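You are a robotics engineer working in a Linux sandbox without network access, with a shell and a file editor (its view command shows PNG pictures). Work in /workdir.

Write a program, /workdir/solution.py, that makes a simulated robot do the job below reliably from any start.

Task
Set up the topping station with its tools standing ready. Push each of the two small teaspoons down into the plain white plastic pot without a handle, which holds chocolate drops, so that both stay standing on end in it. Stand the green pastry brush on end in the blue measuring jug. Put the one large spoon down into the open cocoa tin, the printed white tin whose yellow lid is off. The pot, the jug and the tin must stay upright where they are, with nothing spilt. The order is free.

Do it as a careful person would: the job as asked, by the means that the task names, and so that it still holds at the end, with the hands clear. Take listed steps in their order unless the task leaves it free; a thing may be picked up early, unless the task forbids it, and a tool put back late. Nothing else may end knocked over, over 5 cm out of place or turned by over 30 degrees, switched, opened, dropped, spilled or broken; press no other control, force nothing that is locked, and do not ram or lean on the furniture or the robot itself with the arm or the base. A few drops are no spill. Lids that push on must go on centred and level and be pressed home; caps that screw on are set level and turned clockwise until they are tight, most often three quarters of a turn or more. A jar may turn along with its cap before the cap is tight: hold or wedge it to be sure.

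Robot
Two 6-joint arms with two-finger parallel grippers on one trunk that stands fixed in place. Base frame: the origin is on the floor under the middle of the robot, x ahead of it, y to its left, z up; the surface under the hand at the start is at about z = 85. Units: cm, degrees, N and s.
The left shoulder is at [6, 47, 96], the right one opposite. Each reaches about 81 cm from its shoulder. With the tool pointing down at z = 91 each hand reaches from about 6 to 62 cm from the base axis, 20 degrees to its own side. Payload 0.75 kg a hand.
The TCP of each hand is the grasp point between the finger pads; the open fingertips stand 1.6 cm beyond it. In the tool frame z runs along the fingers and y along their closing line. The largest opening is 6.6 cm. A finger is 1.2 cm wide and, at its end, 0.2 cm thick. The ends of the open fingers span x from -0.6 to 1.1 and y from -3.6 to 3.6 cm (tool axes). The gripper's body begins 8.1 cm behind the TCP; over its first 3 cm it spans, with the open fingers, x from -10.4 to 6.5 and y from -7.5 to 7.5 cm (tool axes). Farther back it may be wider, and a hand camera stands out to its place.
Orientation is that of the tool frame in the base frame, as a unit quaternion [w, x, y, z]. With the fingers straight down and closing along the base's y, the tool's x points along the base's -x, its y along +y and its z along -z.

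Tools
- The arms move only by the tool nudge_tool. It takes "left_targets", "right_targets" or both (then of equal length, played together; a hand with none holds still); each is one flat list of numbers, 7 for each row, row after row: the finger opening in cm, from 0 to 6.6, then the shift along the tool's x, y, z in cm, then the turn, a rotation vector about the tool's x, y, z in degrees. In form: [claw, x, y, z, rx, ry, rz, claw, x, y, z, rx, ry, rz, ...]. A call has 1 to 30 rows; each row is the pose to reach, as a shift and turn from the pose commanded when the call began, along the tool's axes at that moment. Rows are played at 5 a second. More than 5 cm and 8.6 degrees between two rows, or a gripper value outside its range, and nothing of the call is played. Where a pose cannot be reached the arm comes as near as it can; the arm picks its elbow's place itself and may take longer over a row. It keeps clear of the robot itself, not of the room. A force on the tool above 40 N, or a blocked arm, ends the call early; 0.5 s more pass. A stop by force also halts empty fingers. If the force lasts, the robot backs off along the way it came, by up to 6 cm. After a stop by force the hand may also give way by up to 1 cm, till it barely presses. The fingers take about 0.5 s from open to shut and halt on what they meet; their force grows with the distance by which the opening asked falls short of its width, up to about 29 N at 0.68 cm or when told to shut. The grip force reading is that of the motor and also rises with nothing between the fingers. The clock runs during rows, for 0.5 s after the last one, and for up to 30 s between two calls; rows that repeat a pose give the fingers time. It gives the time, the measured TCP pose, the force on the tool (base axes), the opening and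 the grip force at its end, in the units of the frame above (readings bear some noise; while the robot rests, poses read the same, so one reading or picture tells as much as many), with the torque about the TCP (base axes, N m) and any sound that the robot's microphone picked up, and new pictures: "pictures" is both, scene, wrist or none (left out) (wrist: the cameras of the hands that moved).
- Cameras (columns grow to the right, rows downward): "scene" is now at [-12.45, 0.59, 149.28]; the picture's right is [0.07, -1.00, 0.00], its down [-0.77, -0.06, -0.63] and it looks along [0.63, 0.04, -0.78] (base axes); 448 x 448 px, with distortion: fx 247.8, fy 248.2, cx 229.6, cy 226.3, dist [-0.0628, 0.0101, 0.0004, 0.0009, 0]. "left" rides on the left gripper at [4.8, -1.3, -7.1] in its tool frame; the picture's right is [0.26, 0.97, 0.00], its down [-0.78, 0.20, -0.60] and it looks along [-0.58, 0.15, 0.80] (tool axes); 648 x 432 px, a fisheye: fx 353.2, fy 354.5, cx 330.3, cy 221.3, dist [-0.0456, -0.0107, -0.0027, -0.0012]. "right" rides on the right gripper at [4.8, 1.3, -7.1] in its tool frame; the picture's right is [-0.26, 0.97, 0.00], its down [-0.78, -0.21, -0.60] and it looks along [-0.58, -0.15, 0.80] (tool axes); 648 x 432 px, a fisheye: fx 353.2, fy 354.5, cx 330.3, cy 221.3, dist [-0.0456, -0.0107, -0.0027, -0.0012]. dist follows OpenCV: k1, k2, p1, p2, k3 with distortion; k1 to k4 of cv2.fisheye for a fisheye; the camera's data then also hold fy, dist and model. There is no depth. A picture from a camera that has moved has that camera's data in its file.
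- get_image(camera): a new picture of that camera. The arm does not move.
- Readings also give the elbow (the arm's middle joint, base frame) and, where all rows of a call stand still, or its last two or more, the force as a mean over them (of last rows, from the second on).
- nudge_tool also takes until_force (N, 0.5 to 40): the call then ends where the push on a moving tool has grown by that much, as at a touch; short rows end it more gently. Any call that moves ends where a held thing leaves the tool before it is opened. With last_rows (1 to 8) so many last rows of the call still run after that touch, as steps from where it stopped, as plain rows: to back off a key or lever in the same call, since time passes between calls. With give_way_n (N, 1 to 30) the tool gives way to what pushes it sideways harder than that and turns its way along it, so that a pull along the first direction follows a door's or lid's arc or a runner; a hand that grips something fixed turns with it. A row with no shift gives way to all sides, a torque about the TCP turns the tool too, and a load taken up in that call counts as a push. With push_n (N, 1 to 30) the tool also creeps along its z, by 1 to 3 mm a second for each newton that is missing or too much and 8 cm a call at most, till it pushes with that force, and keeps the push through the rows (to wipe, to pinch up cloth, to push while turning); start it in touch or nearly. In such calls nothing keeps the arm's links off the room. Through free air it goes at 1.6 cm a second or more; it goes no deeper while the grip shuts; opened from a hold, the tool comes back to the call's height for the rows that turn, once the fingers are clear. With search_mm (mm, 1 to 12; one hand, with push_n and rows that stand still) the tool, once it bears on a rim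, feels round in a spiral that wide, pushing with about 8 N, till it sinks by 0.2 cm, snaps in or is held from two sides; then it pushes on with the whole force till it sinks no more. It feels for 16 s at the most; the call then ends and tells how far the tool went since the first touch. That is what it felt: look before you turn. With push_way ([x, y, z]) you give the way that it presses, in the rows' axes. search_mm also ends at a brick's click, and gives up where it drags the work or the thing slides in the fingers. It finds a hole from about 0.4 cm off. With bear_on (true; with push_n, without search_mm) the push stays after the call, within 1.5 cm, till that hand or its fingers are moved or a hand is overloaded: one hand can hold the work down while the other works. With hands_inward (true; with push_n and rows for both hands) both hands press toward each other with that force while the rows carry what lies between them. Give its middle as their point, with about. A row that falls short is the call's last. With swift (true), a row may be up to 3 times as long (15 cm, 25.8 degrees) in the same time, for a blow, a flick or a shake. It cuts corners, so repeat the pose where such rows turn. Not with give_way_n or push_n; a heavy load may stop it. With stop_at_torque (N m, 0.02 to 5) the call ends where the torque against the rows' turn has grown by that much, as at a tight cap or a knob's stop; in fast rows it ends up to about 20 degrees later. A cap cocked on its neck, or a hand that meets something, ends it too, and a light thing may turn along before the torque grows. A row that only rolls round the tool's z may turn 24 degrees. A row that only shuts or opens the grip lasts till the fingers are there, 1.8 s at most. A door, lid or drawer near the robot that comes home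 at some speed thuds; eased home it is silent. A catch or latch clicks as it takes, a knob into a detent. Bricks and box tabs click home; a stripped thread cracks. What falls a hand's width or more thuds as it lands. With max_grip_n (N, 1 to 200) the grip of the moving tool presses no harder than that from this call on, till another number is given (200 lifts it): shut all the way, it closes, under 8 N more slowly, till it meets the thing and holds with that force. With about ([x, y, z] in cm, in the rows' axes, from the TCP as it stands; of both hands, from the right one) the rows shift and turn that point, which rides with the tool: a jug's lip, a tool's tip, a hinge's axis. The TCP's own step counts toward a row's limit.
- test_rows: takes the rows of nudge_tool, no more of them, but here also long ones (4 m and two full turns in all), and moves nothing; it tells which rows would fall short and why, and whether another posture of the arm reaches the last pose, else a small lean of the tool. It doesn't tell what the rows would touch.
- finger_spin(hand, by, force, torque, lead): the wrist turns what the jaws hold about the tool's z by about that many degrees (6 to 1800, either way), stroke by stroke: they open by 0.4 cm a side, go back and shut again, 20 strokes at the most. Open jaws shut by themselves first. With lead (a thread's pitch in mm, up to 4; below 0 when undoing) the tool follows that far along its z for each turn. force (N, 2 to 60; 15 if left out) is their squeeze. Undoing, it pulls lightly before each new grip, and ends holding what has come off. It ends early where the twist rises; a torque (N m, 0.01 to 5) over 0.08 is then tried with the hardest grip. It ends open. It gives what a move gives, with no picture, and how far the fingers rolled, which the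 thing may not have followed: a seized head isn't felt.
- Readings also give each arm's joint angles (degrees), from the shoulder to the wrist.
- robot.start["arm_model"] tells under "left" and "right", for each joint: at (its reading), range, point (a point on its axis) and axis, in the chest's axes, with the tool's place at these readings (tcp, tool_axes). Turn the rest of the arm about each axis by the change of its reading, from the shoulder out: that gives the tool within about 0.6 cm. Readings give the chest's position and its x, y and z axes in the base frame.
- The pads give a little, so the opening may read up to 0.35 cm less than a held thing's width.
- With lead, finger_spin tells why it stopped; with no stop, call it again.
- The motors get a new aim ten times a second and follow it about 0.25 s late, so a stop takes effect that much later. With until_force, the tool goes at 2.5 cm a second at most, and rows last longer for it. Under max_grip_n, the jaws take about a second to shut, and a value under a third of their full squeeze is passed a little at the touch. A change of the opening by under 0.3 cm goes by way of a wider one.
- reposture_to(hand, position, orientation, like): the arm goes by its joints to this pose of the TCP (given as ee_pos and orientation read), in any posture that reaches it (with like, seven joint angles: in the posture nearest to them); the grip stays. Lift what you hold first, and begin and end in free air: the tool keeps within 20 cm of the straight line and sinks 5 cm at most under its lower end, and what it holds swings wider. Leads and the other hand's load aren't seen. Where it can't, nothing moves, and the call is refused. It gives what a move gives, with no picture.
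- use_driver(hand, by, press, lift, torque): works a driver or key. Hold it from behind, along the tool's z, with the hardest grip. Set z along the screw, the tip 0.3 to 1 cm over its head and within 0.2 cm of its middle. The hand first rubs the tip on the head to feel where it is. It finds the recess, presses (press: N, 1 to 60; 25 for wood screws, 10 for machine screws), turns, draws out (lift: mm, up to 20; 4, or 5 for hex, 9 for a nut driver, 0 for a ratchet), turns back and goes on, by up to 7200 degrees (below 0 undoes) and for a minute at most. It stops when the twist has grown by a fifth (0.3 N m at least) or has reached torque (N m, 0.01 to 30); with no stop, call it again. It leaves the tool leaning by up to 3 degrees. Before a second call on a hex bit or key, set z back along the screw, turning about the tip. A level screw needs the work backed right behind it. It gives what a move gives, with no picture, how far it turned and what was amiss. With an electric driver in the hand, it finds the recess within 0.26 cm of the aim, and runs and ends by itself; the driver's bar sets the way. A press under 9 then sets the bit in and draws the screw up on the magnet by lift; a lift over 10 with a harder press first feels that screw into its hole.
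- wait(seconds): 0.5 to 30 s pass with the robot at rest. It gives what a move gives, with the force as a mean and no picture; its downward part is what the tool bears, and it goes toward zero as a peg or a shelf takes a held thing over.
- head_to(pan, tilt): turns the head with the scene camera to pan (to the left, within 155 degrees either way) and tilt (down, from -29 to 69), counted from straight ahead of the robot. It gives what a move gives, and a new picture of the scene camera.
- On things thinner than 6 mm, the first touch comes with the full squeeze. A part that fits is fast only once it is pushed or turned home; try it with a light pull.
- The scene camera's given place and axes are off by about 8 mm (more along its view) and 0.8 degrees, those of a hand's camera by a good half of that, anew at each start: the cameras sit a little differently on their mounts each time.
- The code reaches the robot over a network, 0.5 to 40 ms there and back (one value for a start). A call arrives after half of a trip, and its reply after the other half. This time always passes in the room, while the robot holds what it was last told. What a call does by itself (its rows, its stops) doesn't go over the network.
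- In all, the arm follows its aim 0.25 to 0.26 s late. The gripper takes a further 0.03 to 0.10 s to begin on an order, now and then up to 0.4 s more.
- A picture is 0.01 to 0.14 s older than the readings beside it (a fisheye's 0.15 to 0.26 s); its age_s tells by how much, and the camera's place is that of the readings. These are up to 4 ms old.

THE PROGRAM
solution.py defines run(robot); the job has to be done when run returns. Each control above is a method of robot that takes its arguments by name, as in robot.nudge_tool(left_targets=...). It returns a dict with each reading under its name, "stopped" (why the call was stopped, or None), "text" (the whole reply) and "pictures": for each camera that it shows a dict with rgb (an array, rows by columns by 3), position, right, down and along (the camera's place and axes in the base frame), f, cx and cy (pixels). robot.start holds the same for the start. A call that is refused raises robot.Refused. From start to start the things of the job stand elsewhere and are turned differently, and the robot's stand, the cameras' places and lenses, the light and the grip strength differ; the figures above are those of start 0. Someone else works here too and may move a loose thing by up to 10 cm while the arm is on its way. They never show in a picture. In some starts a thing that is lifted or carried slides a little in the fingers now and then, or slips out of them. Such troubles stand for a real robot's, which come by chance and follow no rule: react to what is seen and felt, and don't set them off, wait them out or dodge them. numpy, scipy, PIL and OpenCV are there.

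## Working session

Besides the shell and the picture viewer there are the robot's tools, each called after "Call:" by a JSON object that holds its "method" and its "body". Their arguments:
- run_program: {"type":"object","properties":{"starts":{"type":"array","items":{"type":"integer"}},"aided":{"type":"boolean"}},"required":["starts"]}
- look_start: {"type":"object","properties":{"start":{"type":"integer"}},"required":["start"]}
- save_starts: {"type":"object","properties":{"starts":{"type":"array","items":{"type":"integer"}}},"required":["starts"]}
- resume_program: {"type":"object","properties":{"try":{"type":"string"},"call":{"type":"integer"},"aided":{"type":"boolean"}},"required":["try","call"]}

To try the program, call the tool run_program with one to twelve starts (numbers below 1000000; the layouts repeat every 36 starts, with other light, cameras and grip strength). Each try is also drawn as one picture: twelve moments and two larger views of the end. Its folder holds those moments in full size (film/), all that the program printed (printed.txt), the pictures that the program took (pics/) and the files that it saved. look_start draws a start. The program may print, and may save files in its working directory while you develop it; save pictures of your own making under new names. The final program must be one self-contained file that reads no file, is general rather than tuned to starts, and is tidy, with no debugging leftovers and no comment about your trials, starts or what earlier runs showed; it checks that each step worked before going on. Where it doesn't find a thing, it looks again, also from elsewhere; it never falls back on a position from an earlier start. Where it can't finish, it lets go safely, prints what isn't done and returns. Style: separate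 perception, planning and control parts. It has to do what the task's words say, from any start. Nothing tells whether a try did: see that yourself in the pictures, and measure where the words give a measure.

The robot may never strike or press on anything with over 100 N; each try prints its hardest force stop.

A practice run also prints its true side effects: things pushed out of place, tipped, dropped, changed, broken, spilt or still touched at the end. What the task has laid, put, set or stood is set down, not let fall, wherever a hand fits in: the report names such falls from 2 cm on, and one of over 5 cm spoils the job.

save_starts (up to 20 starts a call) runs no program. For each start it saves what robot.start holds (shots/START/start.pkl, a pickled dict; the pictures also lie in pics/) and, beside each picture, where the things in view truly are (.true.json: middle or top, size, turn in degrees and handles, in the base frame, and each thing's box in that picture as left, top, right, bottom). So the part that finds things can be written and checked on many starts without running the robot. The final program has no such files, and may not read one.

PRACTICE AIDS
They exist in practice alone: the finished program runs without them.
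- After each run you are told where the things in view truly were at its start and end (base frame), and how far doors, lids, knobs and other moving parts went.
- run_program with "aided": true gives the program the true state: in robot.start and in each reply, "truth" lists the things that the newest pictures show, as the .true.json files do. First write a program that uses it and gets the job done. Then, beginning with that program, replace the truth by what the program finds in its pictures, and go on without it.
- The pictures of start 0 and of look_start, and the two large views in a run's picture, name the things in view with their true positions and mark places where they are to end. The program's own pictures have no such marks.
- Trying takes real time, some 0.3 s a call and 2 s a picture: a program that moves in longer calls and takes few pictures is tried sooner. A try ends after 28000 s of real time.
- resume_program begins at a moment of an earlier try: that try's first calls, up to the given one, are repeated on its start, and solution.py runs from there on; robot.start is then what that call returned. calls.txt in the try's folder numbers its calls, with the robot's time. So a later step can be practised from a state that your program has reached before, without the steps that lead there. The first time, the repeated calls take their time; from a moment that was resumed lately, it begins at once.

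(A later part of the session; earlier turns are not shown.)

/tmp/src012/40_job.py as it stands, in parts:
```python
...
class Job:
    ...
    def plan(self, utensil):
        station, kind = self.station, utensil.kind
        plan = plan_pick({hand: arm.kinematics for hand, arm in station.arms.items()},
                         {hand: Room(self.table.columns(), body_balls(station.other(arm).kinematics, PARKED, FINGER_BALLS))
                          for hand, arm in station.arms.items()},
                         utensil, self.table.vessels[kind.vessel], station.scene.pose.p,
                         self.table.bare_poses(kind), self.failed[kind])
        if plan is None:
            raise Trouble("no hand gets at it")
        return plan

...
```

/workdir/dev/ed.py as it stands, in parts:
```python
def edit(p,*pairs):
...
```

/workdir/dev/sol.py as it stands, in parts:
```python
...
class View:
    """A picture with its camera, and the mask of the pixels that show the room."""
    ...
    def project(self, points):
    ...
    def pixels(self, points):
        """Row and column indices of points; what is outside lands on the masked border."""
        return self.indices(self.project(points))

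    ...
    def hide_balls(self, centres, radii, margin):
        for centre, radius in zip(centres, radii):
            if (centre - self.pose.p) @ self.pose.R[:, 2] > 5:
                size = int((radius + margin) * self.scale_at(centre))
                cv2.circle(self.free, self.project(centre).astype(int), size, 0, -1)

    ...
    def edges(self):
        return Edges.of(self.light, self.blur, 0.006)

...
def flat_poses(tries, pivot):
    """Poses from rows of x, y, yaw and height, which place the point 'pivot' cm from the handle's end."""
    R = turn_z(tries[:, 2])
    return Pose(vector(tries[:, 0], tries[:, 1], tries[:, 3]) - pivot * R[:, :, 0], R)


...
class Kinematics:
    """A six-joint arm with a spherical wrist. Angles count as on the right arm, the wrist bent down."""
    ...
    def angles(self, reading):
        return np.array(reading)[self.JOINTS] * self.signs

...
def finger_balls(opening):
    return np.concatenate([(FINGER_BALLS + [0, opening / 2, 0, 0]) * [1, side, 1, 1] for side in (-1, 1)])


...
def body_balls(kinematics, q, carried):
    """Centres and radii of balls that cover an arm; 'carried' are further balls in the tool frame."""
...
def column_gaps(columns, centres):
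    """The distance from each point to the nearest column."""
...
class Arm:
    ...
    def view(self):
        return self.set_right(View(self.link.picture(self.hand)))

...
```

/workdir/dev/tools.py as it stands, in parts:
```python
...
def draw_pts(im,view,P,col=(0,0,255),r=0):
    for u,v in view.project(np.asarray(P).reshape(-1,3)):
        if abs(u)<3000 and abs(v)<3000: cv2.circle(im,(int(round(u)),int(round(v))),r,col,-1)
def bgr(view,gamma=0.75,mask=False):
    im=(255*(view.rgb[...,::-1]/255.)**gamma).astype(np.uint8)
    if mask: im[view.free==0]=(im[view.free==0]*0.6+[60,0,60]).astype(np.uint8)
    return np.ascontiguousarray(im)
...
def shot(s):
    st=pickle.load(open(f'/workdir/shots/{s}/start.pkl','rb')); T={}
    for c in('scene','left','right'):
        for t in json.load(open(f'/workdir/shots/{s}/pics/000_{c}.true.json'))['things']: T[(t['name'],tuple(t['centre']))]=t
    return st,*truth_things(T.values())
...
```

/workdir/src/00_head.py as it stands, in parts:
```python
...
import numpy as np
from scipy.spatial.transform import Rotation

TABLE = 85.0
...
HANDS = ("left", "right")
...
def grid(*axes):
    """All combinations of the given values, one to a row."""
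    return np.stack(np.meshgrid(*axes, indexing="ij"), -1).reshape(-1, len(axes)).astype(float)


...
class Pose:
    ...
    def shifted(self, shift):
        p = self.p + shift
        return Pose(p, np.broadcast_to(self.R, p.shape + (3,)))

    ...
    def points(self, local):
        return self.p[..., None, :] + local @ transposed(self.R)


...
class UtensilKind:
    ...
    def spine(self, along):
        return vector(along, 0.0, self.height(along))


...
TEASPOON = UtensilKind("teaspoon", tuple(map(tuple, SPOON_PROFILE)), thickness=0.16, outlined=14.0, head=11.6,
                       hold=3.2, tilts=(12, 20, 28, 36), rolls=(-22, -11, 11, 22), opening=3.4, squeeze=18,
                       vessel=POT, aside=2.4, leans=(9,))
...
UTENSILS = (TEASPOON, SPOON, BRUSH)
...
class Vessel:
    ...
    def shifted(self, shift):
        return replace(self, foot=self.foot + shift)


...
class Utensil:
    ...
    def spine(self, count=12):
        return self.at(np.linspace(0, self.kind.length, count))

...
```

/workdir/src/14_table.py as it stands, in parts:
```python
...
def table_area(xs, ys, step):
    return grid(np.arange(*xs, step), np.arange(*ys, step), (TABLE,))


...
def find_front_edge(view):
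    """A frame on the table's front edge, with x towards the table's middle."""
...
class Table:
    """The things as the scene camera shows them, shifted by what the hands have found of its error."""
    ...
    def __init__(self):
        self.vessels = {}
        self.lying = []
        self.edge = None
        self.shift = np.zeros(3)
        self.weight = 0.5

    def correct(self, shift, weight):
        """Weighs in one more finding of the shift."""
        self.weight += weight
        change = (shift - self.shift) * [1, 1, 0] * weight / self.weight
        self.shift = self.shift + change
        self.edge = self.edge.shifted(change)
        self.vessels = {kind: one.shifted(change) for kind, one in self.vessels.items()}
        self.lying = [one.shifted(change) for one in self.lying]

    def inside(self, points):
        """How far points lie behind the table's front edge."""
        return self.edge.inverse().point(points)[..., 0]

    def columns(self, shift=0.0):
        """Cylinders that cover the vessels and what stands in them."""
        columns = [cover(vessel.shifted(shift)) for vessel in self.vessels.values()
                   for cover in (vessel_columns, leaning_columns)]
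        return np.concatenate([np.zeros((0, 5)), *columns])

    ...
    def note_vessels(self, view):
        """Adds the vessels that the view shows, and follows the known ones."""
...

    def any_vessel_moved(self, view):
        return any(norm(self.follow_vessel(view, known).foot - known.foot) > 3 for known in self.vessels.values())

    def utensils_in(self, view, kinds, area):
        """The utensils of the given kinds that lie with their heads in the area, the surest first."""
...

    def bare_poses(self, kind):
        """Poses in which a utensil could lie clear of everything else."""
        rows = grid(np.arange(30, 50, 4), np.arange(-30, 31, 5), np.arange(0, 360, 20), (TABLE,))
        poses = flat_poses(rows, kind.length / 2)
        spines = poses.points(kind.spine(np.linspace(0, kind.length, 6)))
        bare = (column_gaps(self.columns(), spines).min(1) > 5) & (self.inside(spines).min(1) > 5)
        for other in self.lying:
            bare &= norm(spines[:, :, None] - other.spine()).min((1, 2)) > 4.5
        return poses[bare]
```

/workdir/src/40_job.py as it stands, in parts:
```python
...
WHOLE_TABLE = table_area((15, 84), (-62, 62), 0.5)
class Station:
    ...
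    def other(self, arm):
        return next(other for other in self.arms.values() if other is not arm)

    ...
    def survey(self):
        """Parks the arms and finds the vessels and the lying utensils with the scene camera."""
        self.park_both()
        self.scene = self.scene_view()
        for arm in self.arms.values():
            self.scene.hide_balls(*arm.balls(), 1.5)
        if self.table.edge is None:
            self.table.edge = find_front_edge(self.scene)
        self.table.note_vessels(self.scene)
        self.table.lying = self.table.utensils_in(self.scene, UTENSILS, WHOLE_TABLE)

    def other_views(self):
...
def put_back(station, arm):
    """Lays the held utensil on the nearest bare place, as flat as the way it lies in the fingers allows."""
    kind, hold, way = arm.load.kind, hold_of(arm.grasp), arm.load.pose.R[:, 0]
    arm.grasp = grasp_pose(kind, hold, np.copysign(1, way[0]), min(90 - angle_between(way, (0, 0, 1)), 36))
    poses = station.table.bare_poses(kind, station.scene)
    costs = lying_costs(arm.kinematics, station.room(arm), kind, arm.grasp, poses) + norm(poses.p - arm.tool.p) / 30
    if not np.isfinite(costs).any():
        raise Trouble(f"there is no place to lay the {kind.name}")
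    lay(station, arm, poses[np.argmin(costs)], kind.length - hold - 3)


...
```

```bash
cd /workdir && cat dev/logger.py dev/tools.py dev/t_block.py dev/t_rand.py dev/build.sh; ls dev runs | head -150
```

```text
import pickle as _pk, traceback as _tb, time as _time
np.set_printoptions(precision=1,suppress=True,linewidth=200)
def freeze(x):
    if isinstance(x,View): return ('@View',{k:freeze(v) for k,v in x.__dict__.items() if k in('pose','focal','centre','dist','fisheye','blur')},cv2.imencode('.png',x.free)[1],x.src,x.zoom)
    if isinstance(x,(VesselKind,UtensilKind)): return ('@Kind',x.name)
    if isinstance(x,(Pose,Vessel,Utensil,Table,Plan,Room)): return ('@Obj',type(x).__name__,{k:freeze(v) for k,v in x.__dict__.items()})
    if isinstance(x,dict): return ('@Dict',[(freeze(k),freeze(v)) for k,v in x.items()])
    if isinstance(x,(list,tuple)): return type(x)(freeze(v) for v in x)
    if isinstance(x,np.ndarray): return x.copy()
    if isinstance(x,(int,float,str,bool,type(None),np.generic)): return x
    return None
_vinit=View.__init__
def _vi(s,picture,zoom=1): _vinit(s,picture,zoom); s.src=picture; s.zoom=zoom
View.__init__=_vi
class Logged:
    def __init__(s,robot): s.robot=robot; s.start=robot.start; s.Refused=robot.Refused; s.log=[('start',{},robot.start)]; s.notes=[]; s.lines=[]; s.truth=None
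    def __getattr__(s,n):
        def f(**k):
            r=getattr(s.robot,n)(**k); s.log.append((n,k,{a:b for a,b in r.items()})); s.truth=r.get('truth',s.truth) if r.get('pictures') else s.truth; return r
        return f
    def save(s): _pk.dump(dict(log=s.log,notes=s.notes),open('log.pkl','wb')); open('trace.txt','w').write('\n'.join(s.lines)+'\n')
_run=run
Job.ROUNDS=10
def run(robot):
    R=Logged(robot)
    def say(t): R.lines.append(f'[{len(R.log)-1}] {t}')
    def spy(owner,name,show,keep=True):
        f=getattr(owner,name) if owner else globals()[name]
        def g(*a,**k):
            pre=freeze(a) if keep else None; r=f(*a,**k)
            if keep: R.notes.append((name,len(R.log)-1,pre,freeze(r),R.truth))
            t=show(r,*a,**k)
            if t: say(t)
            return r
        setattr(owner,name,g) if owner else globals().__setitem__(name,g)
    def tr(names): return ' '.join(f"{t['name'][:9]}{t['centre']}t{t['tilt']}" for t in R.truth or () if t['name'] in names and t['centre'][2]>87)
    def rel(kind):
        T=R.truth or (); v=[t for t in T if t['name'].endswith(kind.vessel.name)]; u=[t for t in T if t['name'].split()[-1]==kind.name and t['centre'][2]>88]
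        if not(v and u): return None,None
        u=max(u,key=lambda t:t['centre'][2]); foot=np.array([*v[0]['centre'][:2],85])-(1.5*heading(v[0]['yaw']) if kind is BRUSH else 0)
        return np.array(u['centre'])-foot,u['tilt']
    spy(None,'refit_close',lambda r,v,g,p,reach,lw: f"   handle {r.score:.2f} {g.pose.inverse().point(r.at(p))[:2]-[p,0]} {wrapped(r.yaw-g.yaw):.0f} z{g.pose.p[2]:.1f}"+('' if lw else ' frozen'))
    spy(None,'align_view',lambda r,v,ves,reach: f"   align {r:.2f}")
    spy(None,'vessel_sureness',lambda r,v,ves: f"   sure {r:.2f}" if r<0.38 else None,False)
    spy(None,'fit_held',lambda r,c,f,g,cl: f"   held {r[1][0]:.2f} {r[1][1]:.2f} off {r[0].at(g.kind.hold)-g.at(g.kind.hold)} rot {rotvec_of(r[0].pose.R@g.pose.R.T)[:2]}")
    def meas(r,s):
        if not r: return '   UNSEEN'
        t,tilt=rel(s.kind); u=Utensil(s.kind,s.arm.tool.shifted(s.error)@s.arm.load.pose); m=u.pose.point([s.kind.length/2,0,0.5*s.kind.height(s.kind.head)+0.15+0.13*(s.kind is BRUSH)])-s.vessel.foot
        return f"   belief {m} tilt {angle_between(u.pose.R[:,2],UP):.0f}"+(f" ERR {m-t} true tilt {tilt}" if t is not None else '')
    spy(Insertion,'measure',meas,False)
    spy(None,'fit_standing',lambda r,v,b,ves,g: f"   standing {r.score:.2f} lean {angle_between(r.pose.R[:,0],-UP):.0f} placed {g.middle-ves.foot} true {rel(g.kind)}")
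    spy(Table,'utensils_in',lambda r,s,v,k,a: ('   wrist ' if v.fisheye else ' scene ')+' '.join(f'{u.kind.name[0]}{u.score:.2f}({u.middle[0]:.0f},{u.middle[1]:.0f},{u.yaw:.0f})' for u in r[:6]))
    spy(Table,'note_vessels',lambda r,s,v: ' vessels '+' '.join(f'{k.name}{x.score:.2f}{(x.foot-s.shift)[:2]}' for k,x in s.vessels.items())+f' shift {s.shift[:2]}')
    spy(Job,'plan',lambda p,s,u: f" plan {u.kind.name} {p.hand} side {np.sign(p.grasp.R[0,0]):.0f} tilt {np.degrees(np.arcsin(p.grasp.R[0,2])):.0f} cost {p.cost:.1f} {'RELAY' if p.relay else ''}",False)
    spy(Insertion,'lower',lambda r,s,t: f"   lowered {s.arm.tool.p-t.p} open {s.arm.opening} error {s.error}",False)
    spy(None,'plan_stand',lambda r,*a: f"   stand cost {r[1]:.1f}" if len(a)>5 and a[5] is None else None,False)
    spy(None,'take',lambda r,st,arm,u,g: f"  taken {arm.opening} hold {arm.grasp.point((0,0,1.6))[0]:.1f}",False)
    _ti=Trouble.__init__
    def ti(s,*a): _ti(s,*a); say('TROUBLE '+str(a))
    Trouble.__init__=ti
    try: _run(R)
    except Exception: print(_tb.format_exc()[-900:])
    finally: R.save()
import sys,pickle,json,time; sys.path.insert(0,'/workdir/dev')
from sol import *
from mont import mont
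np.set_printoptions(precision=2,suppress=True,linewidth=200)
def draw_pts(im,view,P,col=(0,0,255),r=0):
    for u,v in view.project(np.asarray(P).reshape(-1,3)):
        if abs(u)<3000 and abs(v)<3000: cv2.circle(im,(int(round(u)),int(round(v))),r,col,-1)
def bgr(view,gamma=0.75,mask=False):
    im=(255*(view.rgb[...,::-1]/255.)**gamma).astype(np.uint8)
    if mask: im[view.free==0]=(im[view.free==0]*0.6+[60,0,60]).astype(np.uint8)
    return np.ascontiguousarray(im)
def draw_ut(im,view,u,col=(0,0,255),r=0): draw_pts(im,view,u.pose.points(flat_outline(u.kind,1)[0]),col,r)
def draw_ves(im,view,v,col=(0,0,255),r=0):
    ray=view.pose.p-v.foot; P,_=vessel_outline(v.kind,norm(ray[:2]),90-angle_between(ray,UP)); draw_pts(im,view,vessel_frames(view,v.foot).points(P),col,r)
def truth_things(T):
    U=[];V={}
    for t in T:
        c=np.array(t['centre'],float); n=t['name']
        k={'teaspoon':TEASPOON,'spoon':SPOON,'pastry brush':BRUSH}.get(n)
        if k and not (k is BRUSH and c[0]>54):
            R=turn_z(t['yaw']); U.append(Utensil(k,Pose(np.array([*c[:2],85])-R[:,0]*k.length/2,R)))
        k={'cocoa tin':TIN,'chocolate drop pot':POT,'measuring jug':JUG}.get(n)
        if k: V[k]=Vessel(k,np.array([*c[:2],85])-(1.5*heading(t['yaw']) if k is JUG else 0),handle_bearings=(t['yaw'],) if k is JUG else ())
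    return U,V
def shot(s):
    st=pickle.load(open(f'/workdir/shots/{s}/start.pkl','rb')); T={}
    for c in('scene','left','right'):
        for t in json.load(open(f'/workdir/shots/{s}/pics/000_{c}.true.json'))['things']: T[(t['name'],tuple(t['centre']))]=t
    return st,*truth_things(T.values())
def tool_of(r,h):
    q=r[h+'_orientation']; return Pose(np.array(r[h+'_ee_pos']),Rotation.from_quat([*q[1:],q[0]]).as_matrix())
import sol as _sol, glob
def thaw(x):
    if isinstance(x,tuple) and x and isinstance(x[0],str) and x[0][:1]=='@':
        if x[0]=='@Kind': return {k.name:k for k in (POT,TIN,JUG,TEASPOON,SPOON,BRUSH)}[x[1]]
        if x[0]=='@Dict': return {thaw(k):thaw(v) for k,v in x[1]}
        if x[0]=='@View':
            v=View(x[3],x[4]); v.__dict__.update({k:thaw(a) for k,a in x[1].items()}); v.free=cv2.imdecode(x[2],0); return v
        o=object.__new__(getattr(_sol,x[1])); o.__dict__.update({k:thaw(v) for k,v in x[2].items()}); return o
    if isinstance(x,(list,tuple)): return type(x)(thaw(v) for v in x)
    return x
def notes(run,name=None,at=None):
    for d in sorted(glob.glob(f'/workdir/runs/{run}')):
        try: L=pickle.load(open(d+'/log.pkl','rb'))
        except FileNotFoundError: continue
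        for n,i,a,r,t in L['notes']:
            if (name is None or n==name) and (at is None or i in at): yield d.split('/')[-1]+f':{i}',thaw(a),thaw(r),t
def crop(im,view,P,w,h,z=1):
    c=view.project(np.asarray(P)).astype(int); x=int(np.clip(c[0]-w//2,0,im.shape[1]-w)); y=int(np.clip(c[1]-h//2,0,im.shape[0]-h))
    return cv2.resize(im[y:y+h,x:x+w],None,fx=z,fy=z,interpolation=cv2.INTER_CUBIC)
def _job(a):
    d,name,f,every=a; out=[]
    for j,x in enumerate(notes(d,name)):
        if j%every==0:
            r=f(*x)
            if r is not None: out.append(r)
    return out
def pmap(f,run,name,every=1):
    from multiprocessing import Pool
    ds=[d.split('/')[-1] for r in run.split() for d in sorted(glob.glob(f'/workdir/runs/{r}'))]
    cv2.setNumThreads(1)
    with Pool(2,maxtasksperchild=1) as p: return [x for o in p.map(_job,[(d,name,f,every) for d in ds],1) for x in o]
def readings(L,i):
    rd={}
    for n,k,r in L[max(0,i-12):i+1]: rd.update(r)
    return rd
from tools import *
from multiprocessing import Pool
def setup(s):
    st,U,V=shot(s); K={h:Kinematics(st['arm_model'][h],np.array(st['chest position'])) for h in HANDS}
    T=Table(); T.vessels=V; T.lying=list(U); T.edge=Pose(np.array([24,0,85.]),np.eye(3)); eye=np.array(st['pictures']['scene']['position'])
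    return K,T,U,V,eye
def plan(K,T,u,eye):
    rooms={h:Room(T.columns(),body_balls(K[o],PARKED,finger_balls(6.6))) for h,o in zip(HANDS,HANDS[::-1])}
    keep=T.lying; T.lying=[x for x in keep if x is not u]
    p=plan_pick(K,rooms,u,T.vessels[u.kind.vessel],eye,T.bare_poses(u.kind),[]); T.lying=keep
    return p
def show(p): return 'NONE    ' if p is None else f'{p.hand[0]}{p.cost:5.1f}'+('R ' if p.relay else '  ')
def one(s):
    K,T,U,V,eye=setup(s); out=f'{s:2d}'
    for u in sorted(U,key=lambda u:u.kind.length):
        for v in V.values(): v.holds=()
        a=plan(K,T,u,eye)
        for k in (BRUSH,SPOON):
            if k is not u.kind: V[k.vessel].holds=(Utensil(k,Pose(np.array([0,0,k.length]),turn_y(90))),)
        b=plan(K,T,u,eye)
        gap=min(norm((u.spine()[:8]-v.foot)[:,:2]).min()-v.kind.rim_radius for v in V.values())
        out+=f' | {u.kind.name[0]} g{gap:4.1f} {show(a)}{show(b)}'
    return out
if __name__=='__main__':
    with Pool(2) as p:
        for o in p.imap(one,list(map(int,sys.argv[1:])) or range(36)): print(o,flush=True)
from t_block import *
def one(s):
    K,T,U,V,eye=setup(s); rng=np.random.default_rng(s); out=[]
    for k in (BRUSH,SPOON): V[k.vessel].holds=(Utensil(k,Pose(np.array([0,0,k.length]),turn_y(90))),)
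    tea=[u for u in U if u.kind is TEASPOON]; T.lying=[]
    for n in range(200):
        u=tea[n%2]; m=u.pose.point([7,0,0])+heading(rng.uniform(0,360))*rng.uniform(4,10); R=turn_z(u.yaw+rng.uniform(-20,20)); w=Utensil(TEASPOON,Pose(m-7*R[:,0],R))
        gaps=[norm((w.spine(14)-v.foot)[:,:2])-v.kind.foot_radius for v in V.values()]
        if min((g-TEASPOON.half_width(np.linspace(0,14,14))).min() for g in gaps)<1 or w.spine()[:,0].min()<24: continue
        gap=min(g[:9].min() for g in gaps)
        if gap>9: out.append((s,gap,0)); continue
        p=plan(K,T,w,eye); out.append((s,gap,np.inf if p is None else p.cost))
        if p is None or p.cost>16: print(s,p and round(p.cost),w.middle.round(),round(w.yaw),round(gap,1),{k.name:(v.foot[:2].round(),w.pose.inverse().point(v.foot)[:2].round()) for k,v in V.items()},V[JUG].handle_bearings,flush=True)
        if sum(o[1]<=9 for o in out)>=3 or len(out)>30: break
    return out[:31]
if __name__=='__main__':
    with Pool(2) as p: R=np.array([x for o in p.map(one,range(36),1) for x in o])
    for a,b in ((0,3),(3,5),(5,7),(7,9)):
        r=R[(R[:,1]>a)&(R[:,1]<=b)]; print(a,b,len(r),'none',np.isinf(r[:,2]).sum(),'>14:',(r[:,2]>14).sum(),'median',np.median(r[:,2]).round(1))
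    print('all',len(R),'none',np.isinf(R[:,2]).sum())
#!/bin/bash
# build.sh [extra dev file]
cd /workdir; cat src/*.py $1 > solution.py; cat src/*.py > dev/sol.py
dev:
base.py
build.sh
e1.py
e2.py
e3.py
e4.py
e5.py
e6.py
e7.py
ed.py
held.pkl
logger.py
m.png
mont.py
o1.txt
o2.txt
overlay.py
sheet0.png
sheet1.png
sheet2.png
sheet3.png
sol.py
solution_013.py
survey.py
survey.txt
t1.py
t2.py
t3.py
t4.py
t5.py
t6.py
t7.py
t8.py
t_E.py
t_block.py
t_creep.py
t_dbg.py
t_held.py
t_inhand.py
t_log.py
t_order.py
t_plan.py
t_rand.py
t_scene.py
tools.py
view.py
x.py

runs:
002_start1
004_start0
005_start0
006_start0
007_start0
008_start22
008_start34
008_start5
008_start8
009_start27
009_start35
010_start0
010_start27
010_start3
010_start35
011_start0
011_start22
011_start28
011_start8
012_start0
012_start13
012_start27
012_start32
013_start38
013_start39
013_start41
013_start49
013_start51
013_start58
013_start64
013_start67
014_start38
015_start58
016_start58
```

View /workdir/start0/pics/000_scene.png

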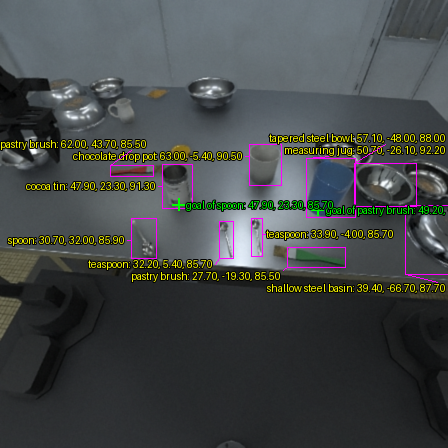

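```bash
cd /workdir && cat dev/ed.py dev/mont.py; cat dev/t_scene.py | head -40; python -c "
import json
for t in json.load(open('shots/0/pics/000_scene.true.json'))['things']: print(t)
"; cat runs/013_start38/trace.txt | head -70
```

```text
def edit(p,*pairs):
    p='/workdir/'+p; s=open(p).read()
    for a,b in pairs:
        if isinstance(a,tuple):
            i=s.index(a[0]); j=s.index(a[1],i) if a[1] else len(s); s=s[:i]+b+s[j:]
        else:
            assert a in s,(p,a); s=s.replace(a,b)
    open(p,'w').write(s)
import sys,cv2,numpy as np
def mont(ims,cols,out,scale=1.0,labels=None):
    h=max(i.shape[0] for i in ims); w=max(i.shape[1] for i in ims)
    rows=(len(ims)+cols-1)//cols; M=np.zeros((rows*h,cols*w,3),np.uint8)
    for k,i in enumerate(ims):
        i=np.ascontiguousarray(i)
        if i.ndim==2: i=cv2.cvtColor(i,cv2.COLOR_GRAY2BGR)
        if labels: i=i.copy(); cv2.putText(i,str(labels[k]),(4,16),0,0.5,(0,255,255),1)
        M[k//cols*h:k//cols*h+i.shape[0],k%cols*w:k%cols*w+i.shape[1]]=i
    if scale!=1: M=cv2.resize(M,None,fx=scale,fy=scale,interpolation=cv2.INTER_AREA if scale<1 else cv2.INTER_CUBIC)
    cv2.imwrite(out,M)
if __name__=='__main__':
    mont([cv2.imread(f) for f in sys.argv[4:]],int(sys.argv[1]),sys.argv[3],float(sys.argv[2]),[f.split('/')[-1] for f in sys.argv[4:]])
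from tools import *
ims=[]
for s in map(int,sys.argv[1:]):
    st,U,V=shot(s); t0=time.time(); view=View(st['pictures']['scene'],2); out=f'{s:2d}'
    for h in HANDS:
        K=Kinematics(st['arm_model'][h],np.array(st['chest position'])); view.hide_balls(*body_balls(K,K.angles(st[h+'_joint angles']),finger_balls(6.6)),2.0)
    T=Table(); T.edge=find_front_edge(view); out+=f' e{T.edge.p[0]:.0f}/{bearing(T.edge.R[:,0]):.0f}'; T.note_vessels(view)
    for k in VESSELS:
        shown=view.free[view.pixels(vessel_body(V[k]))].mean(); v=T.vessels.get(k)
        if v is None: out+=f' {k.name[0]}-none({shown:.1f})'; continue
        e=v.foot-V[k].foot; out+=f' {k.name[0]}{v.score:.2f}'+(f'!!({shown:.1f})' if norm(e)>5.5 else '')
        if k is JUG and min(abs(wrapped(np.array(v.handle_bearings)-V[k].handle_bearings[0])))>15: out+='hBAD'
    t1=time.time(); out+=' |'; F=T.utensils_in(view,(TEASPOON,SPOON,BRUSH),table_area((17,66),(-60,60),0.5)); got=set()
    im=bgr(view,mask=True); draw_pts(im,view,T.edge.points(vector(0,np.arange(-50,50.),0)),(0,255,255))
    for v in T.vessels.values(): draw_ves(im,view,v)
    for u in F[:7]:
        m=min(U,key=lambda t:norm(t.middle-u.middle)); ok=m.kind is u.kind and norm(m.middle-u.middle)<4 and abs(wrapped(m.yaw-u.yaw))<10
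        out+=f' {u.kind.name[0]}{u.score:.2f}'+('' if ok else f'X({u.middle[0]:.0f},{u.middle[1]:.0f})'); draw_ut(im,view,u,(0,255,0) if ok else (0,0,255))
        if ok: got.add(id(m))
    for m in U:
        if id(m) not in got: out+=f' MISS-{m.kind.name[0]}({view.free[view.pixels(m.spine())].mean():.1f})'
    print(out,f'| {time.time()-t0:.0f}s',flush=True)
    c=view.project(np.array([48,0,85])).astype(int); x0=max(c[0]-330,0); y0=max(c[1]-150,0); cv2.imwrite(f'/tmp/sc{s}.png',im[y0:y0+330,x0:x0+660])
{'name': 'teaspoon', 'centre': [33.9, -4.0, 85.7], 'size': [14.0, 2.9, 1.4], 'yaw': 9.0, 'tilt': 0, 'foot_top_z': [85.0, 86.4], 'handles': [[32.0, -4.3, 85.7]], 'box': [251, 218, 262, 256]}
{'name': 'chocolate drop pot', 'centre': [63.0, -5.4, 90.5], 'size': [11.0, 10.7, 11.0], 'yaw': 132.0, 'tilt': 0, 'foot_top_z': [85.0, 96.0], 'box': [249, 144, 281, 185]}
{'name': 'teaspoon', 'centre': [32.2, 5.4, 85.7], 'size': [14.0, 2.9, 1.4], 'yaw': 17.0, 'tilt': 0, 'foot_top_z': [85.0, 86.4], 'handles': [[30.4, 4.8, 85.7]], 'box': [219, 221, 233, 258]}
{'name': 'pastry brush', 'centre': [27.7, -19.3, 85.5], 'size': [21.0, 3.8, 1.1], 'yaw': 82.0, 'tilt': 0, 'foot_top_z': [84.9, 86.1], 'box': [287, 247, 345, 267]}
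{'name': 'measuring jug', 'centre': [50.7, -26.1, 92.2], 'size': [17.3, 12.0, 14.5], 'yaw': 5.0, 'tilt': 0, 'foot_top_z': [85.0, 99.5], 'handles': [[58.7, -25.4, 93.0]], 'box': [306, 158, 355, 217]}
{'name': 'spoon', 'centre': [30.7, 32.0, 85.9], 'size': [18.9, 3.9, 1.8], 'yaw': -141.0, 'tilt': 0, 'foot_top_z': [85.0, 86.8], 'handles': [[32.7, 33.7, 85.8]], 'box': [131, 218, 156, 258]}
{'name': 'cocoa tin', 'centre': [47.9, 23.3, 91.3], 'size': [7.8, 7.8, 12.6], 'yaw': 141.0, 'tilt': 0, 'foot_top_z': [85.0, 97.6], 'box': [162, 164, 192, 208]}
{'name': 'shallow steel basin', 'centre': [39.4, -66.7, 87.7], 'size': [26.5, 26.5, 5.4], 'yaw': -90.0, 'tilt': 180, 'foot_top_z': [85.0, 90.4], 'box': [405, 205, 469, 274]}
{'name': 'tapered steel bowl', 'centre': [57.1, -48.0, 88.0], 'size': [20.8, 20.8, 6.1], 'yaw': -90.0, 'tilt': 0, 'foot_top_z': [85.0, 91.1], 'box': [354, 163, 416, 206]}
{'name': 'pastry brush', 'centre': [62.0, 43.7, 85.5], 'size': [21.0, 3.8, 1.1], 'yaw': -78.0, 'tilt': 0, 'foot_top_z': [84.9, 86.1], 'box': [110, 165, 153, 176]}
[4]  vessels jug0.51[ 62.3 -28.3] tin0.62[49.3 27.2] pot0.55[61.1  2.9] shift [0. 0.]
[4]  scene b0.53(40,-22,-54) t0.49(39,1,-150) t0.32(47,15,-74) s0.30(39,31,-98) s0.18(39,39,-107)
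[4]  plan brush right side -1 tilt 5 cost 0.1 
[6]    wrist b0.70(40,-23,-53)
[6]  plan brush right side -1 tilt 5 cost 0.1 
[8]    handle 0.61 [0.1 0.4] 0 z85.0
[11]    handle 0.59 [-0.2  0.1] -0 z85.0
[21]    handle 0.52 [-0.  0.] -0 z85.1 frozen
[24]   taken 2.2 hold 3.7
[24]    stand cost 0.0
[27]    align 0.59
[31]    held 0.62 0.74 off [-1.  -0.3 -0.4] rot [ 3.4 -4.3]
[31]    belief [-0.   2.2 29.2] tilt 87 ERR [-0.1  0.2  0.1] true tilt 87
[50]    lowered [-0.2  0.3  0.6] open 2.05 error [-1.  -0.3 -0.4]
[53]    standing 0.36 lean 20 placed [-0.9  3.6 11.4] true (array([0.7, 1.6, 9.3]), 58)
[58]  vessels jug0.46[ 62.7 -28.4] tin0.62[49.3 27.2] pot0.56[61.2  2.8] shift [0.5 0. ]
[58]  scene t0.45(39,1,-150) s0.31(39,31,-98) t0.31(47,15,-74)
[58]  plan spoon left side 1 tilt 23 cost 0.2 
[60]    wrist s0.56(38,32,-94) t0.18(27,27,87)
[60]  plan spoon left side 1 tilt 14 cost 0.1 
[62]    handle 0.78 [-0.   0.7] -0 z85.0
[65]    handle 0.78 [0.4 0.2] -0 z85.0
[75]    handle 0.87 [-0.4  0.1] 1 z85.0
[78]   taken 0.94 hold 5.9
[78]    stand cost 0.6
[80]    align 0.71
[84]    held 0.76 0.55 off [ 0.1 -0.2 -0.3] rot [-0.3 -0.2]
[84]    belief [ 0.9 -1.1 26.5] tilt 86 ERR [-0.  -0.2 -0.1] true tilt 87
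[102]    lowered [-0.1 -0.6 -0.1] open 0.94 error [ 0.1 -0.2 -0.3]
[105]    standing 0.25 lean 14 placed [ 0.3 -1.4  9.7] true (array([ 0.6, -1.8,  9.4]), 71)
[109]  vessels jug0.48[ 62.4 -28.4] tin0.60[49.5 27.3] pot0.55[61.2  2.8] shift [0.4 0.5]
[109]  scene t0.47(39,1,-150) t0.32(47,16,-74)
[109]  plan teaspoon right side -1 tilt -24 cost 9.1 RELAY
[112]    wrist t0.54(39,-0,-149) t0.37(47,14,-73)
[112]  plan teaspoon right side -1 tilt -24 cost 9.0 RELAY
[114]    handle 0.72 [-0.  -0.2] -1 z85.0
[117]    handle 0.71 [-0.2 -0.1] 0 z85.0
[128]    handle 0.67 [-0.  -0.1] -1 z84.7 frozen
[131] TROUBLE ('the right arm was stopped: stopped in row 8 (right hand): the held thing left the tool; the commanded pose is now the measured one',)
[138]  vessels jug0.47[ 62.7 -28.4] tin0.61[49.3 27.3] pot0.55[61.1  2.9] shift [0.4 0.4]
[138]  scene t0.52(41,2,-152) t0.34(47,16,-74)
[138]  plan teaspoon right side 1 tilt -36 cost 9.2 RELAY
[140]    wrist t0.57(41,1,-151) t0.43(46,14,-71) s0.22(28,-8,-85)
[140]  plan teaspoon right side 1 tilt -36 cost 9.2 RELAY
[142]    handle 0.68 [-0.1  0.3] -1 z85.0
[145]    handle 0.66 [ 0.1 -0.1] -0 z85.0
[156]    handle 0.73 [-0.4 -0.1] 0 z84.8
[159]   taken 0.54 hold 5.3
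[176]  vessels jug0.47[ 62.7 -28.4] tin0.61[49.3 27.3] pot0.55[61.2  2.8] shift [0.4 0.3]
[176]  scene t0.39(46,-5,-83) t0.33(47,16,-74)
[176]  plan teaspoon left side 1 tilt 36 cost 5.0 
[178]    wrist t0.50(45,-4,-82) t0.46(46,16,-74)
[178]  plan teaspoon left side 1 tilt 36 cost 4.5 
[180]    handle 0.71 [0.9 0.4] 1 z85.0
[185]    handle 0.67 [0.1 0.1] -1 z85.0
[196]    handle 0.79 [-0.1  0.1] -0 z84.8
[199]   taken 0.76 hold 3.1
[199]    stand cost 4.3
[201]    align 0.72
[205]    held 0.43 0.01 off [-0.6 -1.8  0.7] rot [-0.7 -2.1]
[205]    UNSEEN
[207]    stand cost 4.3
[210]    align 0.65
[214]    held 0.79 0.37 off [-0.3 -0.5  0.6] rot [0.1 0.1]
[214]    belief [-2.2 -0.1 23.2] tilt 103 ERR [-0.1  0.2 -0.1] true tilt 105
[231]    lowered [-0.1 -0.1  1.1] open 0.76 error [-0.3 -0.5  0.6]
[234]    standing 0.37 lean 20 placed [-3.7  1.2  8.3] true (array([-3.9,  1.2,  7.8]), 108)
[238]  vessels jug0.48[ 62.7 -28.4] tin0.60[49.3 27.3] pot0.55[61.1  2.6] shift [0.3 0.5]
[238]  scene t0.34(47,16,-74)
[238] TROUBLE ('no hand gets at it',)
```

```bash
cd /workdir && cat > dev/x.py <<'EOF'
from ed import edit
edit('src/14_table.py',
("        self.lying = []\n        self.edge = None\n","        self.lying = []\n        self.clutter = np.zeros((0, 3))     # places where the table does not look bare\n        self.edge = None\n"),
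("        self.edge = self.edge.shifted(change)\n","        self.edge = self.edge.shifted(change)\n        self.clutter = self.clutter + change\n"),
("    def any_vessel_moved(self, view):",'''    def note_clutter(self, view):
        area = table_area((18, 62), (-42, 42), 1.0)
        self.clutter = area[cv2.GaussianBlur(view.edges.any, (0, 0), 4)[view.pixels(area)] > 0.2]

    def any_vessel_moved(self, view):'''),
(("    def bare_poses(self, kind):",None),'''    def bare_poses(self, kind):
        """Poses in which a utensil could lie clear of everything else."""
        rows = grid(np.arange(30, 50, 4), np.arange(-30, 31, 5), np.arange(0, 360, 20), (TABLE,))
        poses = flat_poses(rows, kind.length / 2)
        spines = poses.points(kind.spine(np.linspace(0, kind.length, 6)))
        bare = (column_gaps(self.columns(), spines).min(1) > 5) & (self.inside(spines).min(1) > 5)
        for things, gap in [(other.spine(), 4.5) for other in self.lying] + [(self.clutter, 2.0)]:
            bare &= cKDTree(things[:, :2]).query(spines[..., :2])[0].min(1) > gap
        return poses[bare]
'''))
edit('src/00_head.py',("from scipy.spatial.transform import Rotation","from scipy.spatial import cKDTree\nfrom scipy.spatial.transform import Rotation"))
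edit('src/40_job.py',("bare_poses(kind, station.scene)","bare_poses(kind)"),
("        self.table.note_vessels(self.scene)\n","        self.table.note_vessels(self.scene)\n        self.table.note_clutter(self.scene)\n"))
EOF
cd dev && python x.py && ./build.sh && cat > t_bare.py <<'EOF'
from tools import *
from multiprocessing import Pool
def one(s):
    st,U,V=shot(s); view=View(st['pictures']['scene'],2)
    for h in HANDS:
        K=Kinematics(st['arm_model'][h],np.array(st['chest position'])); view.hide_balls(*body_balls(K,K.angles(st[h+'_joint angles']),finger_balls(6.6)),2.0)
    T=Table(); T.edge=find_front_edge(view); T.note_vessels(view)
    T.lying=T.utensils_in(view,UTENSILS,WHOLE_TABLE)
    out=f'{s:2d}'
    for k in UTENSILS:
        T.clutter=np.zeros((0,3)); a=len(T.bare_poses(k).p); T.note_clutter(view); b=len(T.bare_poses(k).p); out+=f' {k.name[0]} {a}->{b}'
    im=bgr(view,mask=True); draw_pts(im,view,T.clutter,(0,0,255),1); P=T.bare_poses(TEASPOON); draw_pts(im,view,P.points(TEASPOON.spine(np.array([0,7,14.]))),(0,255,0),1)
    c=view.project(np.array([42,0,85])).astype(int); x0=max(c[0]-330,0); y0=max(c[1]-150,0); cv2.imwrite(f'/tmp/sc{s}.png',im[y0:y0+300,x0:x0+660])
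    return out
if __name__=='__main__':
    with Pool(2,maxtasksperchild=4) as p:
        for o in p.imap(one,range(36)): print(o,flush=True)
EOF
OMP_NUM_THREADS=1 timeout 560 python t_bare.py
```

```text
 0 t 117->107 s 72->70 b 70->66
 1 t 262->180 s 198->108 b 170->86
 2 t 38->38 s 6->6 b 6->6
 3 t 248->228 s 202->178 b 188->148
 4 t 146->142 s 100->95 b 74->70
 5 t 105->101 s 58->56 b 42->42
 6 t 56->56 s 29->29 b 22->22
 7 t 180->172 s 128->120 b 106->96
 8 t 342->318 s 252->231 b 226->200
 9 t 164->164 s 92->92 b 70->70
10 t 196->190 s 104->92 b 80->66
11 t 322->320 s 252->252 b 202->202
12 t 46->32 s 24->20 b 20->14
13 t 186->186 s 142->142 b 122->122
14 t 177->169 s 117->117 b 110->110
15 t 206->190 s 128->122 b 108->96
16 t 100->98 s 64->58 b 40->36
17 t 155->145 s 117->107 b 96->82
18 t 156->148 s 98->94 b 98->92
19 t 224->206 s 154->148 b 126->116
20 t 398->378 s 296->288 b 264->244
21 t 118->112 s 82->76 b 60->54
22 t 186->174 s 134->108 b 112->88
23 t 139->127 s 92->80 b 80->70
24 t 184->180 s 128->122 b 114->108
25 t 71->64 s 57->53 b 58->50
26 t 332->326 s 256->254 b 218->216
27 t 239->239 s 133->129 b 120->120
28 t 88->88 s 65->65 b 58->58
29 t 140->140 s 70->68 b 48->48
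30 t 238->238 s 126->126 b 92->90
31 t 218->190 s 152->124 b 126->98
32 t 166->166 s 100->96 b 72->66
33 t 252->240 s 188->170 b 160->146
34 t 362->350 s 270->264 b 240->232
35 t 294->290 s 216->200 b 190->164
```

```bash
cd /workdir/dev && OMP_NUM_THREADS=1 timeout 570 python t_block.py
```

```text
 0 | t g20.3 r  4.5  r  4.7   | t g18.5 r  4.5  r  4.7   | s g13.8 l  0.1  l  0.1   | b g16.3 r  0.1  r  0.1  
 1 | t g11.2 l  7.0R r  8.6R  | t g23.0 r  2.7  r  3.7   | s g21.4 l  0.1  l  0.1   | b g20.4 r  0.1  r  0.1  
 2 | t g 3.2 l  9.9R l 12.3R  | t g11.0 r  8.6R r  9.0R  | s g 7.2 l  0.2  l  0.2   | b g16.0 r  0.3  r  0.3  
 3 | t g11.3 r  8.4  r  8.9R  | t g 9.3 r  8.9R r  9.4R  | s g16.1 l  0.3  l  0.3   | b g 9.9 r  2.5  r  2.5  
 4 | t g 7.8 l  9.4R l 10.8R  | t g26.3 l  3.2  l  4.4   | s g21.6 l  0.1  l  0.1   | b g10.8 r  3.9  r  3.9  
 5 | t g17.5 l  6.8  l  7.5   | t g27.6 l  4.0  l  4.8   | s g19.1 l  0.1  l  0.1   | b g12.3 r  1.5  r  1.5  
 6 | t g11.8 r  9.4R r 10.0R  | t g 8.3 l  7.5  l  8.7   | s g 6.2 l  0.1  l  0.1   | b g14.8 r  0.1  r  0.1  
 7 | t g 7.7 r  1.6  r  1.9   | t g17.1 r  3.2  r  3.9   | s g13.2 l  2.0  l  2.0   | b g28.3 r  0.5  r  0.5  
 8 | t g12.2 l  4.8  l  9.3   | t g14.7 l  4.0  l  4.6   | s g16.6 l  0.1  l  0.1   | b g28.8 r  1.0  r  1.0  
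 9 | t g22.5 r  4.9  r  4.9   | t g16.1 l  4.0  l  4.4   | s g23.8 l  0.1  l  0.1   | b g16.8 r  0.9  r  0.9  
10 | t g 8.3 r  8.7R r  9.0R  | t g27.9 r  4.3  r  4.6   | s g10.2 l  1.9  l  1.9   | b g16.7 r  1.0  r  1.0  
11 | t g 8.6 l  1.6  l  2.7   | t g20.7 l  2.6  l  3.3   | s g16.3 l  0.4  l  0.4   | b g 8.7 r  5.4R r  5.4R 
12 | t g 5.9 r  8.0R r  8.0R  | t g11.8 l  4.0  l  4.4   | s g 6.4 l  4.2R l  4.2R  | b g23.7 r  0.9  r  0.9  
13 | t g 8.8 r  5.9R r  5.9R  | t g22.2 r  1.5  r  1.6   | s g15.1 r  1.5  r  1.5   | b g23.2 r  0.9  r  0.9  
14 | t g 5.0 l  2.8  l 11.7R  | t g14.4 l  2.3  l  3.8   | s g 4.9 l  4.2R l  4.2R  | b g18.9 r  0.4  r  0.4  
15 | t g10.1 r  9.3R r  9.4R  | t g18.3 r  6.0  r  6.6   | s g22.1 l  0.1  l  0.1   | b g27.2 r  1.0  r  1.0  
16 | t g20.6 r  4.1  r  4.1   | t g 4.7 r  7.8R r  8.8R  | s g13.8 l  0.1  l  0.1   | b g25.9 r  0.9  r  0.9  
17 | t g11.9 r  4.0  r  4.6   | t g13.5 r  3.9  r  4.6   | s g20.1 l  0.1  l  0.1   | b g15.0 r  0.1  r  0.1  
18 | t g10.4 l  5.0  l  8.4R  | t g19.6 l  3.0  l  3.8   | s g 9.9 l  0.3  l  0.3   | b g19.0 r  0.1  r  0.1  
19 | t g 7.2 r  1.8  r  1.9   | t g23.0 r  5.9R r  5.9R  | s g13.7 r  1.2  r  1.2   | b g20.4 r  0.1  r  0.1  
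20 | t g11.1 r  5.1  r  8.2   | t g21.8 r  3.9  r  4.1   | s g19.4 l  0.2  l  0.2   | b g19.4 r  0.1  r  0.1  
21 | t g10.6 r  2.3  r  3.0   | t g17.4 r  5.7R r  6.2R  | s g12.3 l  0.1  l  0.1   | b g12.5 r  0.1  r  0.1  
22 | t g11.5 r  6.5R r  6.5R  | t g18.4 r  6.3R r  6.4R  | s g24.0 l  0.2  l  0.2   | b g 4.4 r  4.6R r  4.6R 
23 | t g 6.0 r  7.7R r  8.3R  | t g16.2 l  6.8R l  7.3R  | s g19.0 l  0.1  l  0.1   | b g22.7 r  0.3  r  0.3  
24 | t g 8.3 r  1.7  r  1.7   | t g16.9 r  5.6R r  5.6R  | s g19.4 l  0.2  l  0.2   | b g17.2 r  0.4  r  0.4  
25 | t g 7.9 l  5.7  l  7.9   | t g16.0 l  4.1  l  6.3   | s g15.7 l  0.1  l  0.1   | b g12.6 r  0.9  r  0.9  
26 | t g12.3 r  2.9  r  3.2   | t g27.2 r  3.1  r  3.1   | s g25.4 l  2.4  l  2.4   | b g13.0 r  0.3  r  0.3  
27 | t g12.4 l  2.6  l  3.2   | t g21.3 l  2.6  l  3.2   | s g13.3 l  0.2  l  0.2   | b g 9.5 r  0.1  r  0.1  
28 | t g26.8 r  9.0R r 10.8R  | t g13.7 l  9.4R r 11.4R  | s g 5.4 l  4.2R l  4.2R  | b g16.8 r  0.6  r  0.6  
29 | t g13.5 r  4.1  r  6.4   | t g23.3 r  4.5  r  5.1   | s g19.6 l  2.5  l  2.5   | b g24.0 r  0.4  r  0.4  
30 | t g 9.8 r  4.1  r  4.1   | t g 3.5 l  8.8R l  9.0R  | s g13.5 l  0.2  l  0.2   | b g12.5 r  0.9  r  0.9  
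31 | t g 5.3 r  9.2R r 10.7R  | t g20.5 r  2.5  r  3.6   | s g10.2 l  0.1  l  0.1   | b g19.2 r  0.1  r  0.1  
32 | t g12.8 r  2.9  r  2.9   | t g19.2 r  2.8  r  2.8   | s g14.6 l  0.1  l  0.1   | b g22.1 r  0.4  r  0.4  
33 | t g13.9 r  7.2R r  7.7R  | t g25.6 r  3.1  r  3.6   | s g17.2 l  0.2  l  0.2   | b g11.7 r  0.1  r  0.1  
34 | t g 9.9 l  4.1  l  4.3   | t g35.0 l  6.1  l  6.3   | s g18.0 l  0.2  l  0.2   | b g20.7 r  0.9  r  0.9  
35 | t g11.0 r  3.3  r  3.3   | t g12.8 l  2.1  l  2.3   | s g12.3 l  0.1  l  0.1   | b g27.6 r  0.4  r  0.4  
```

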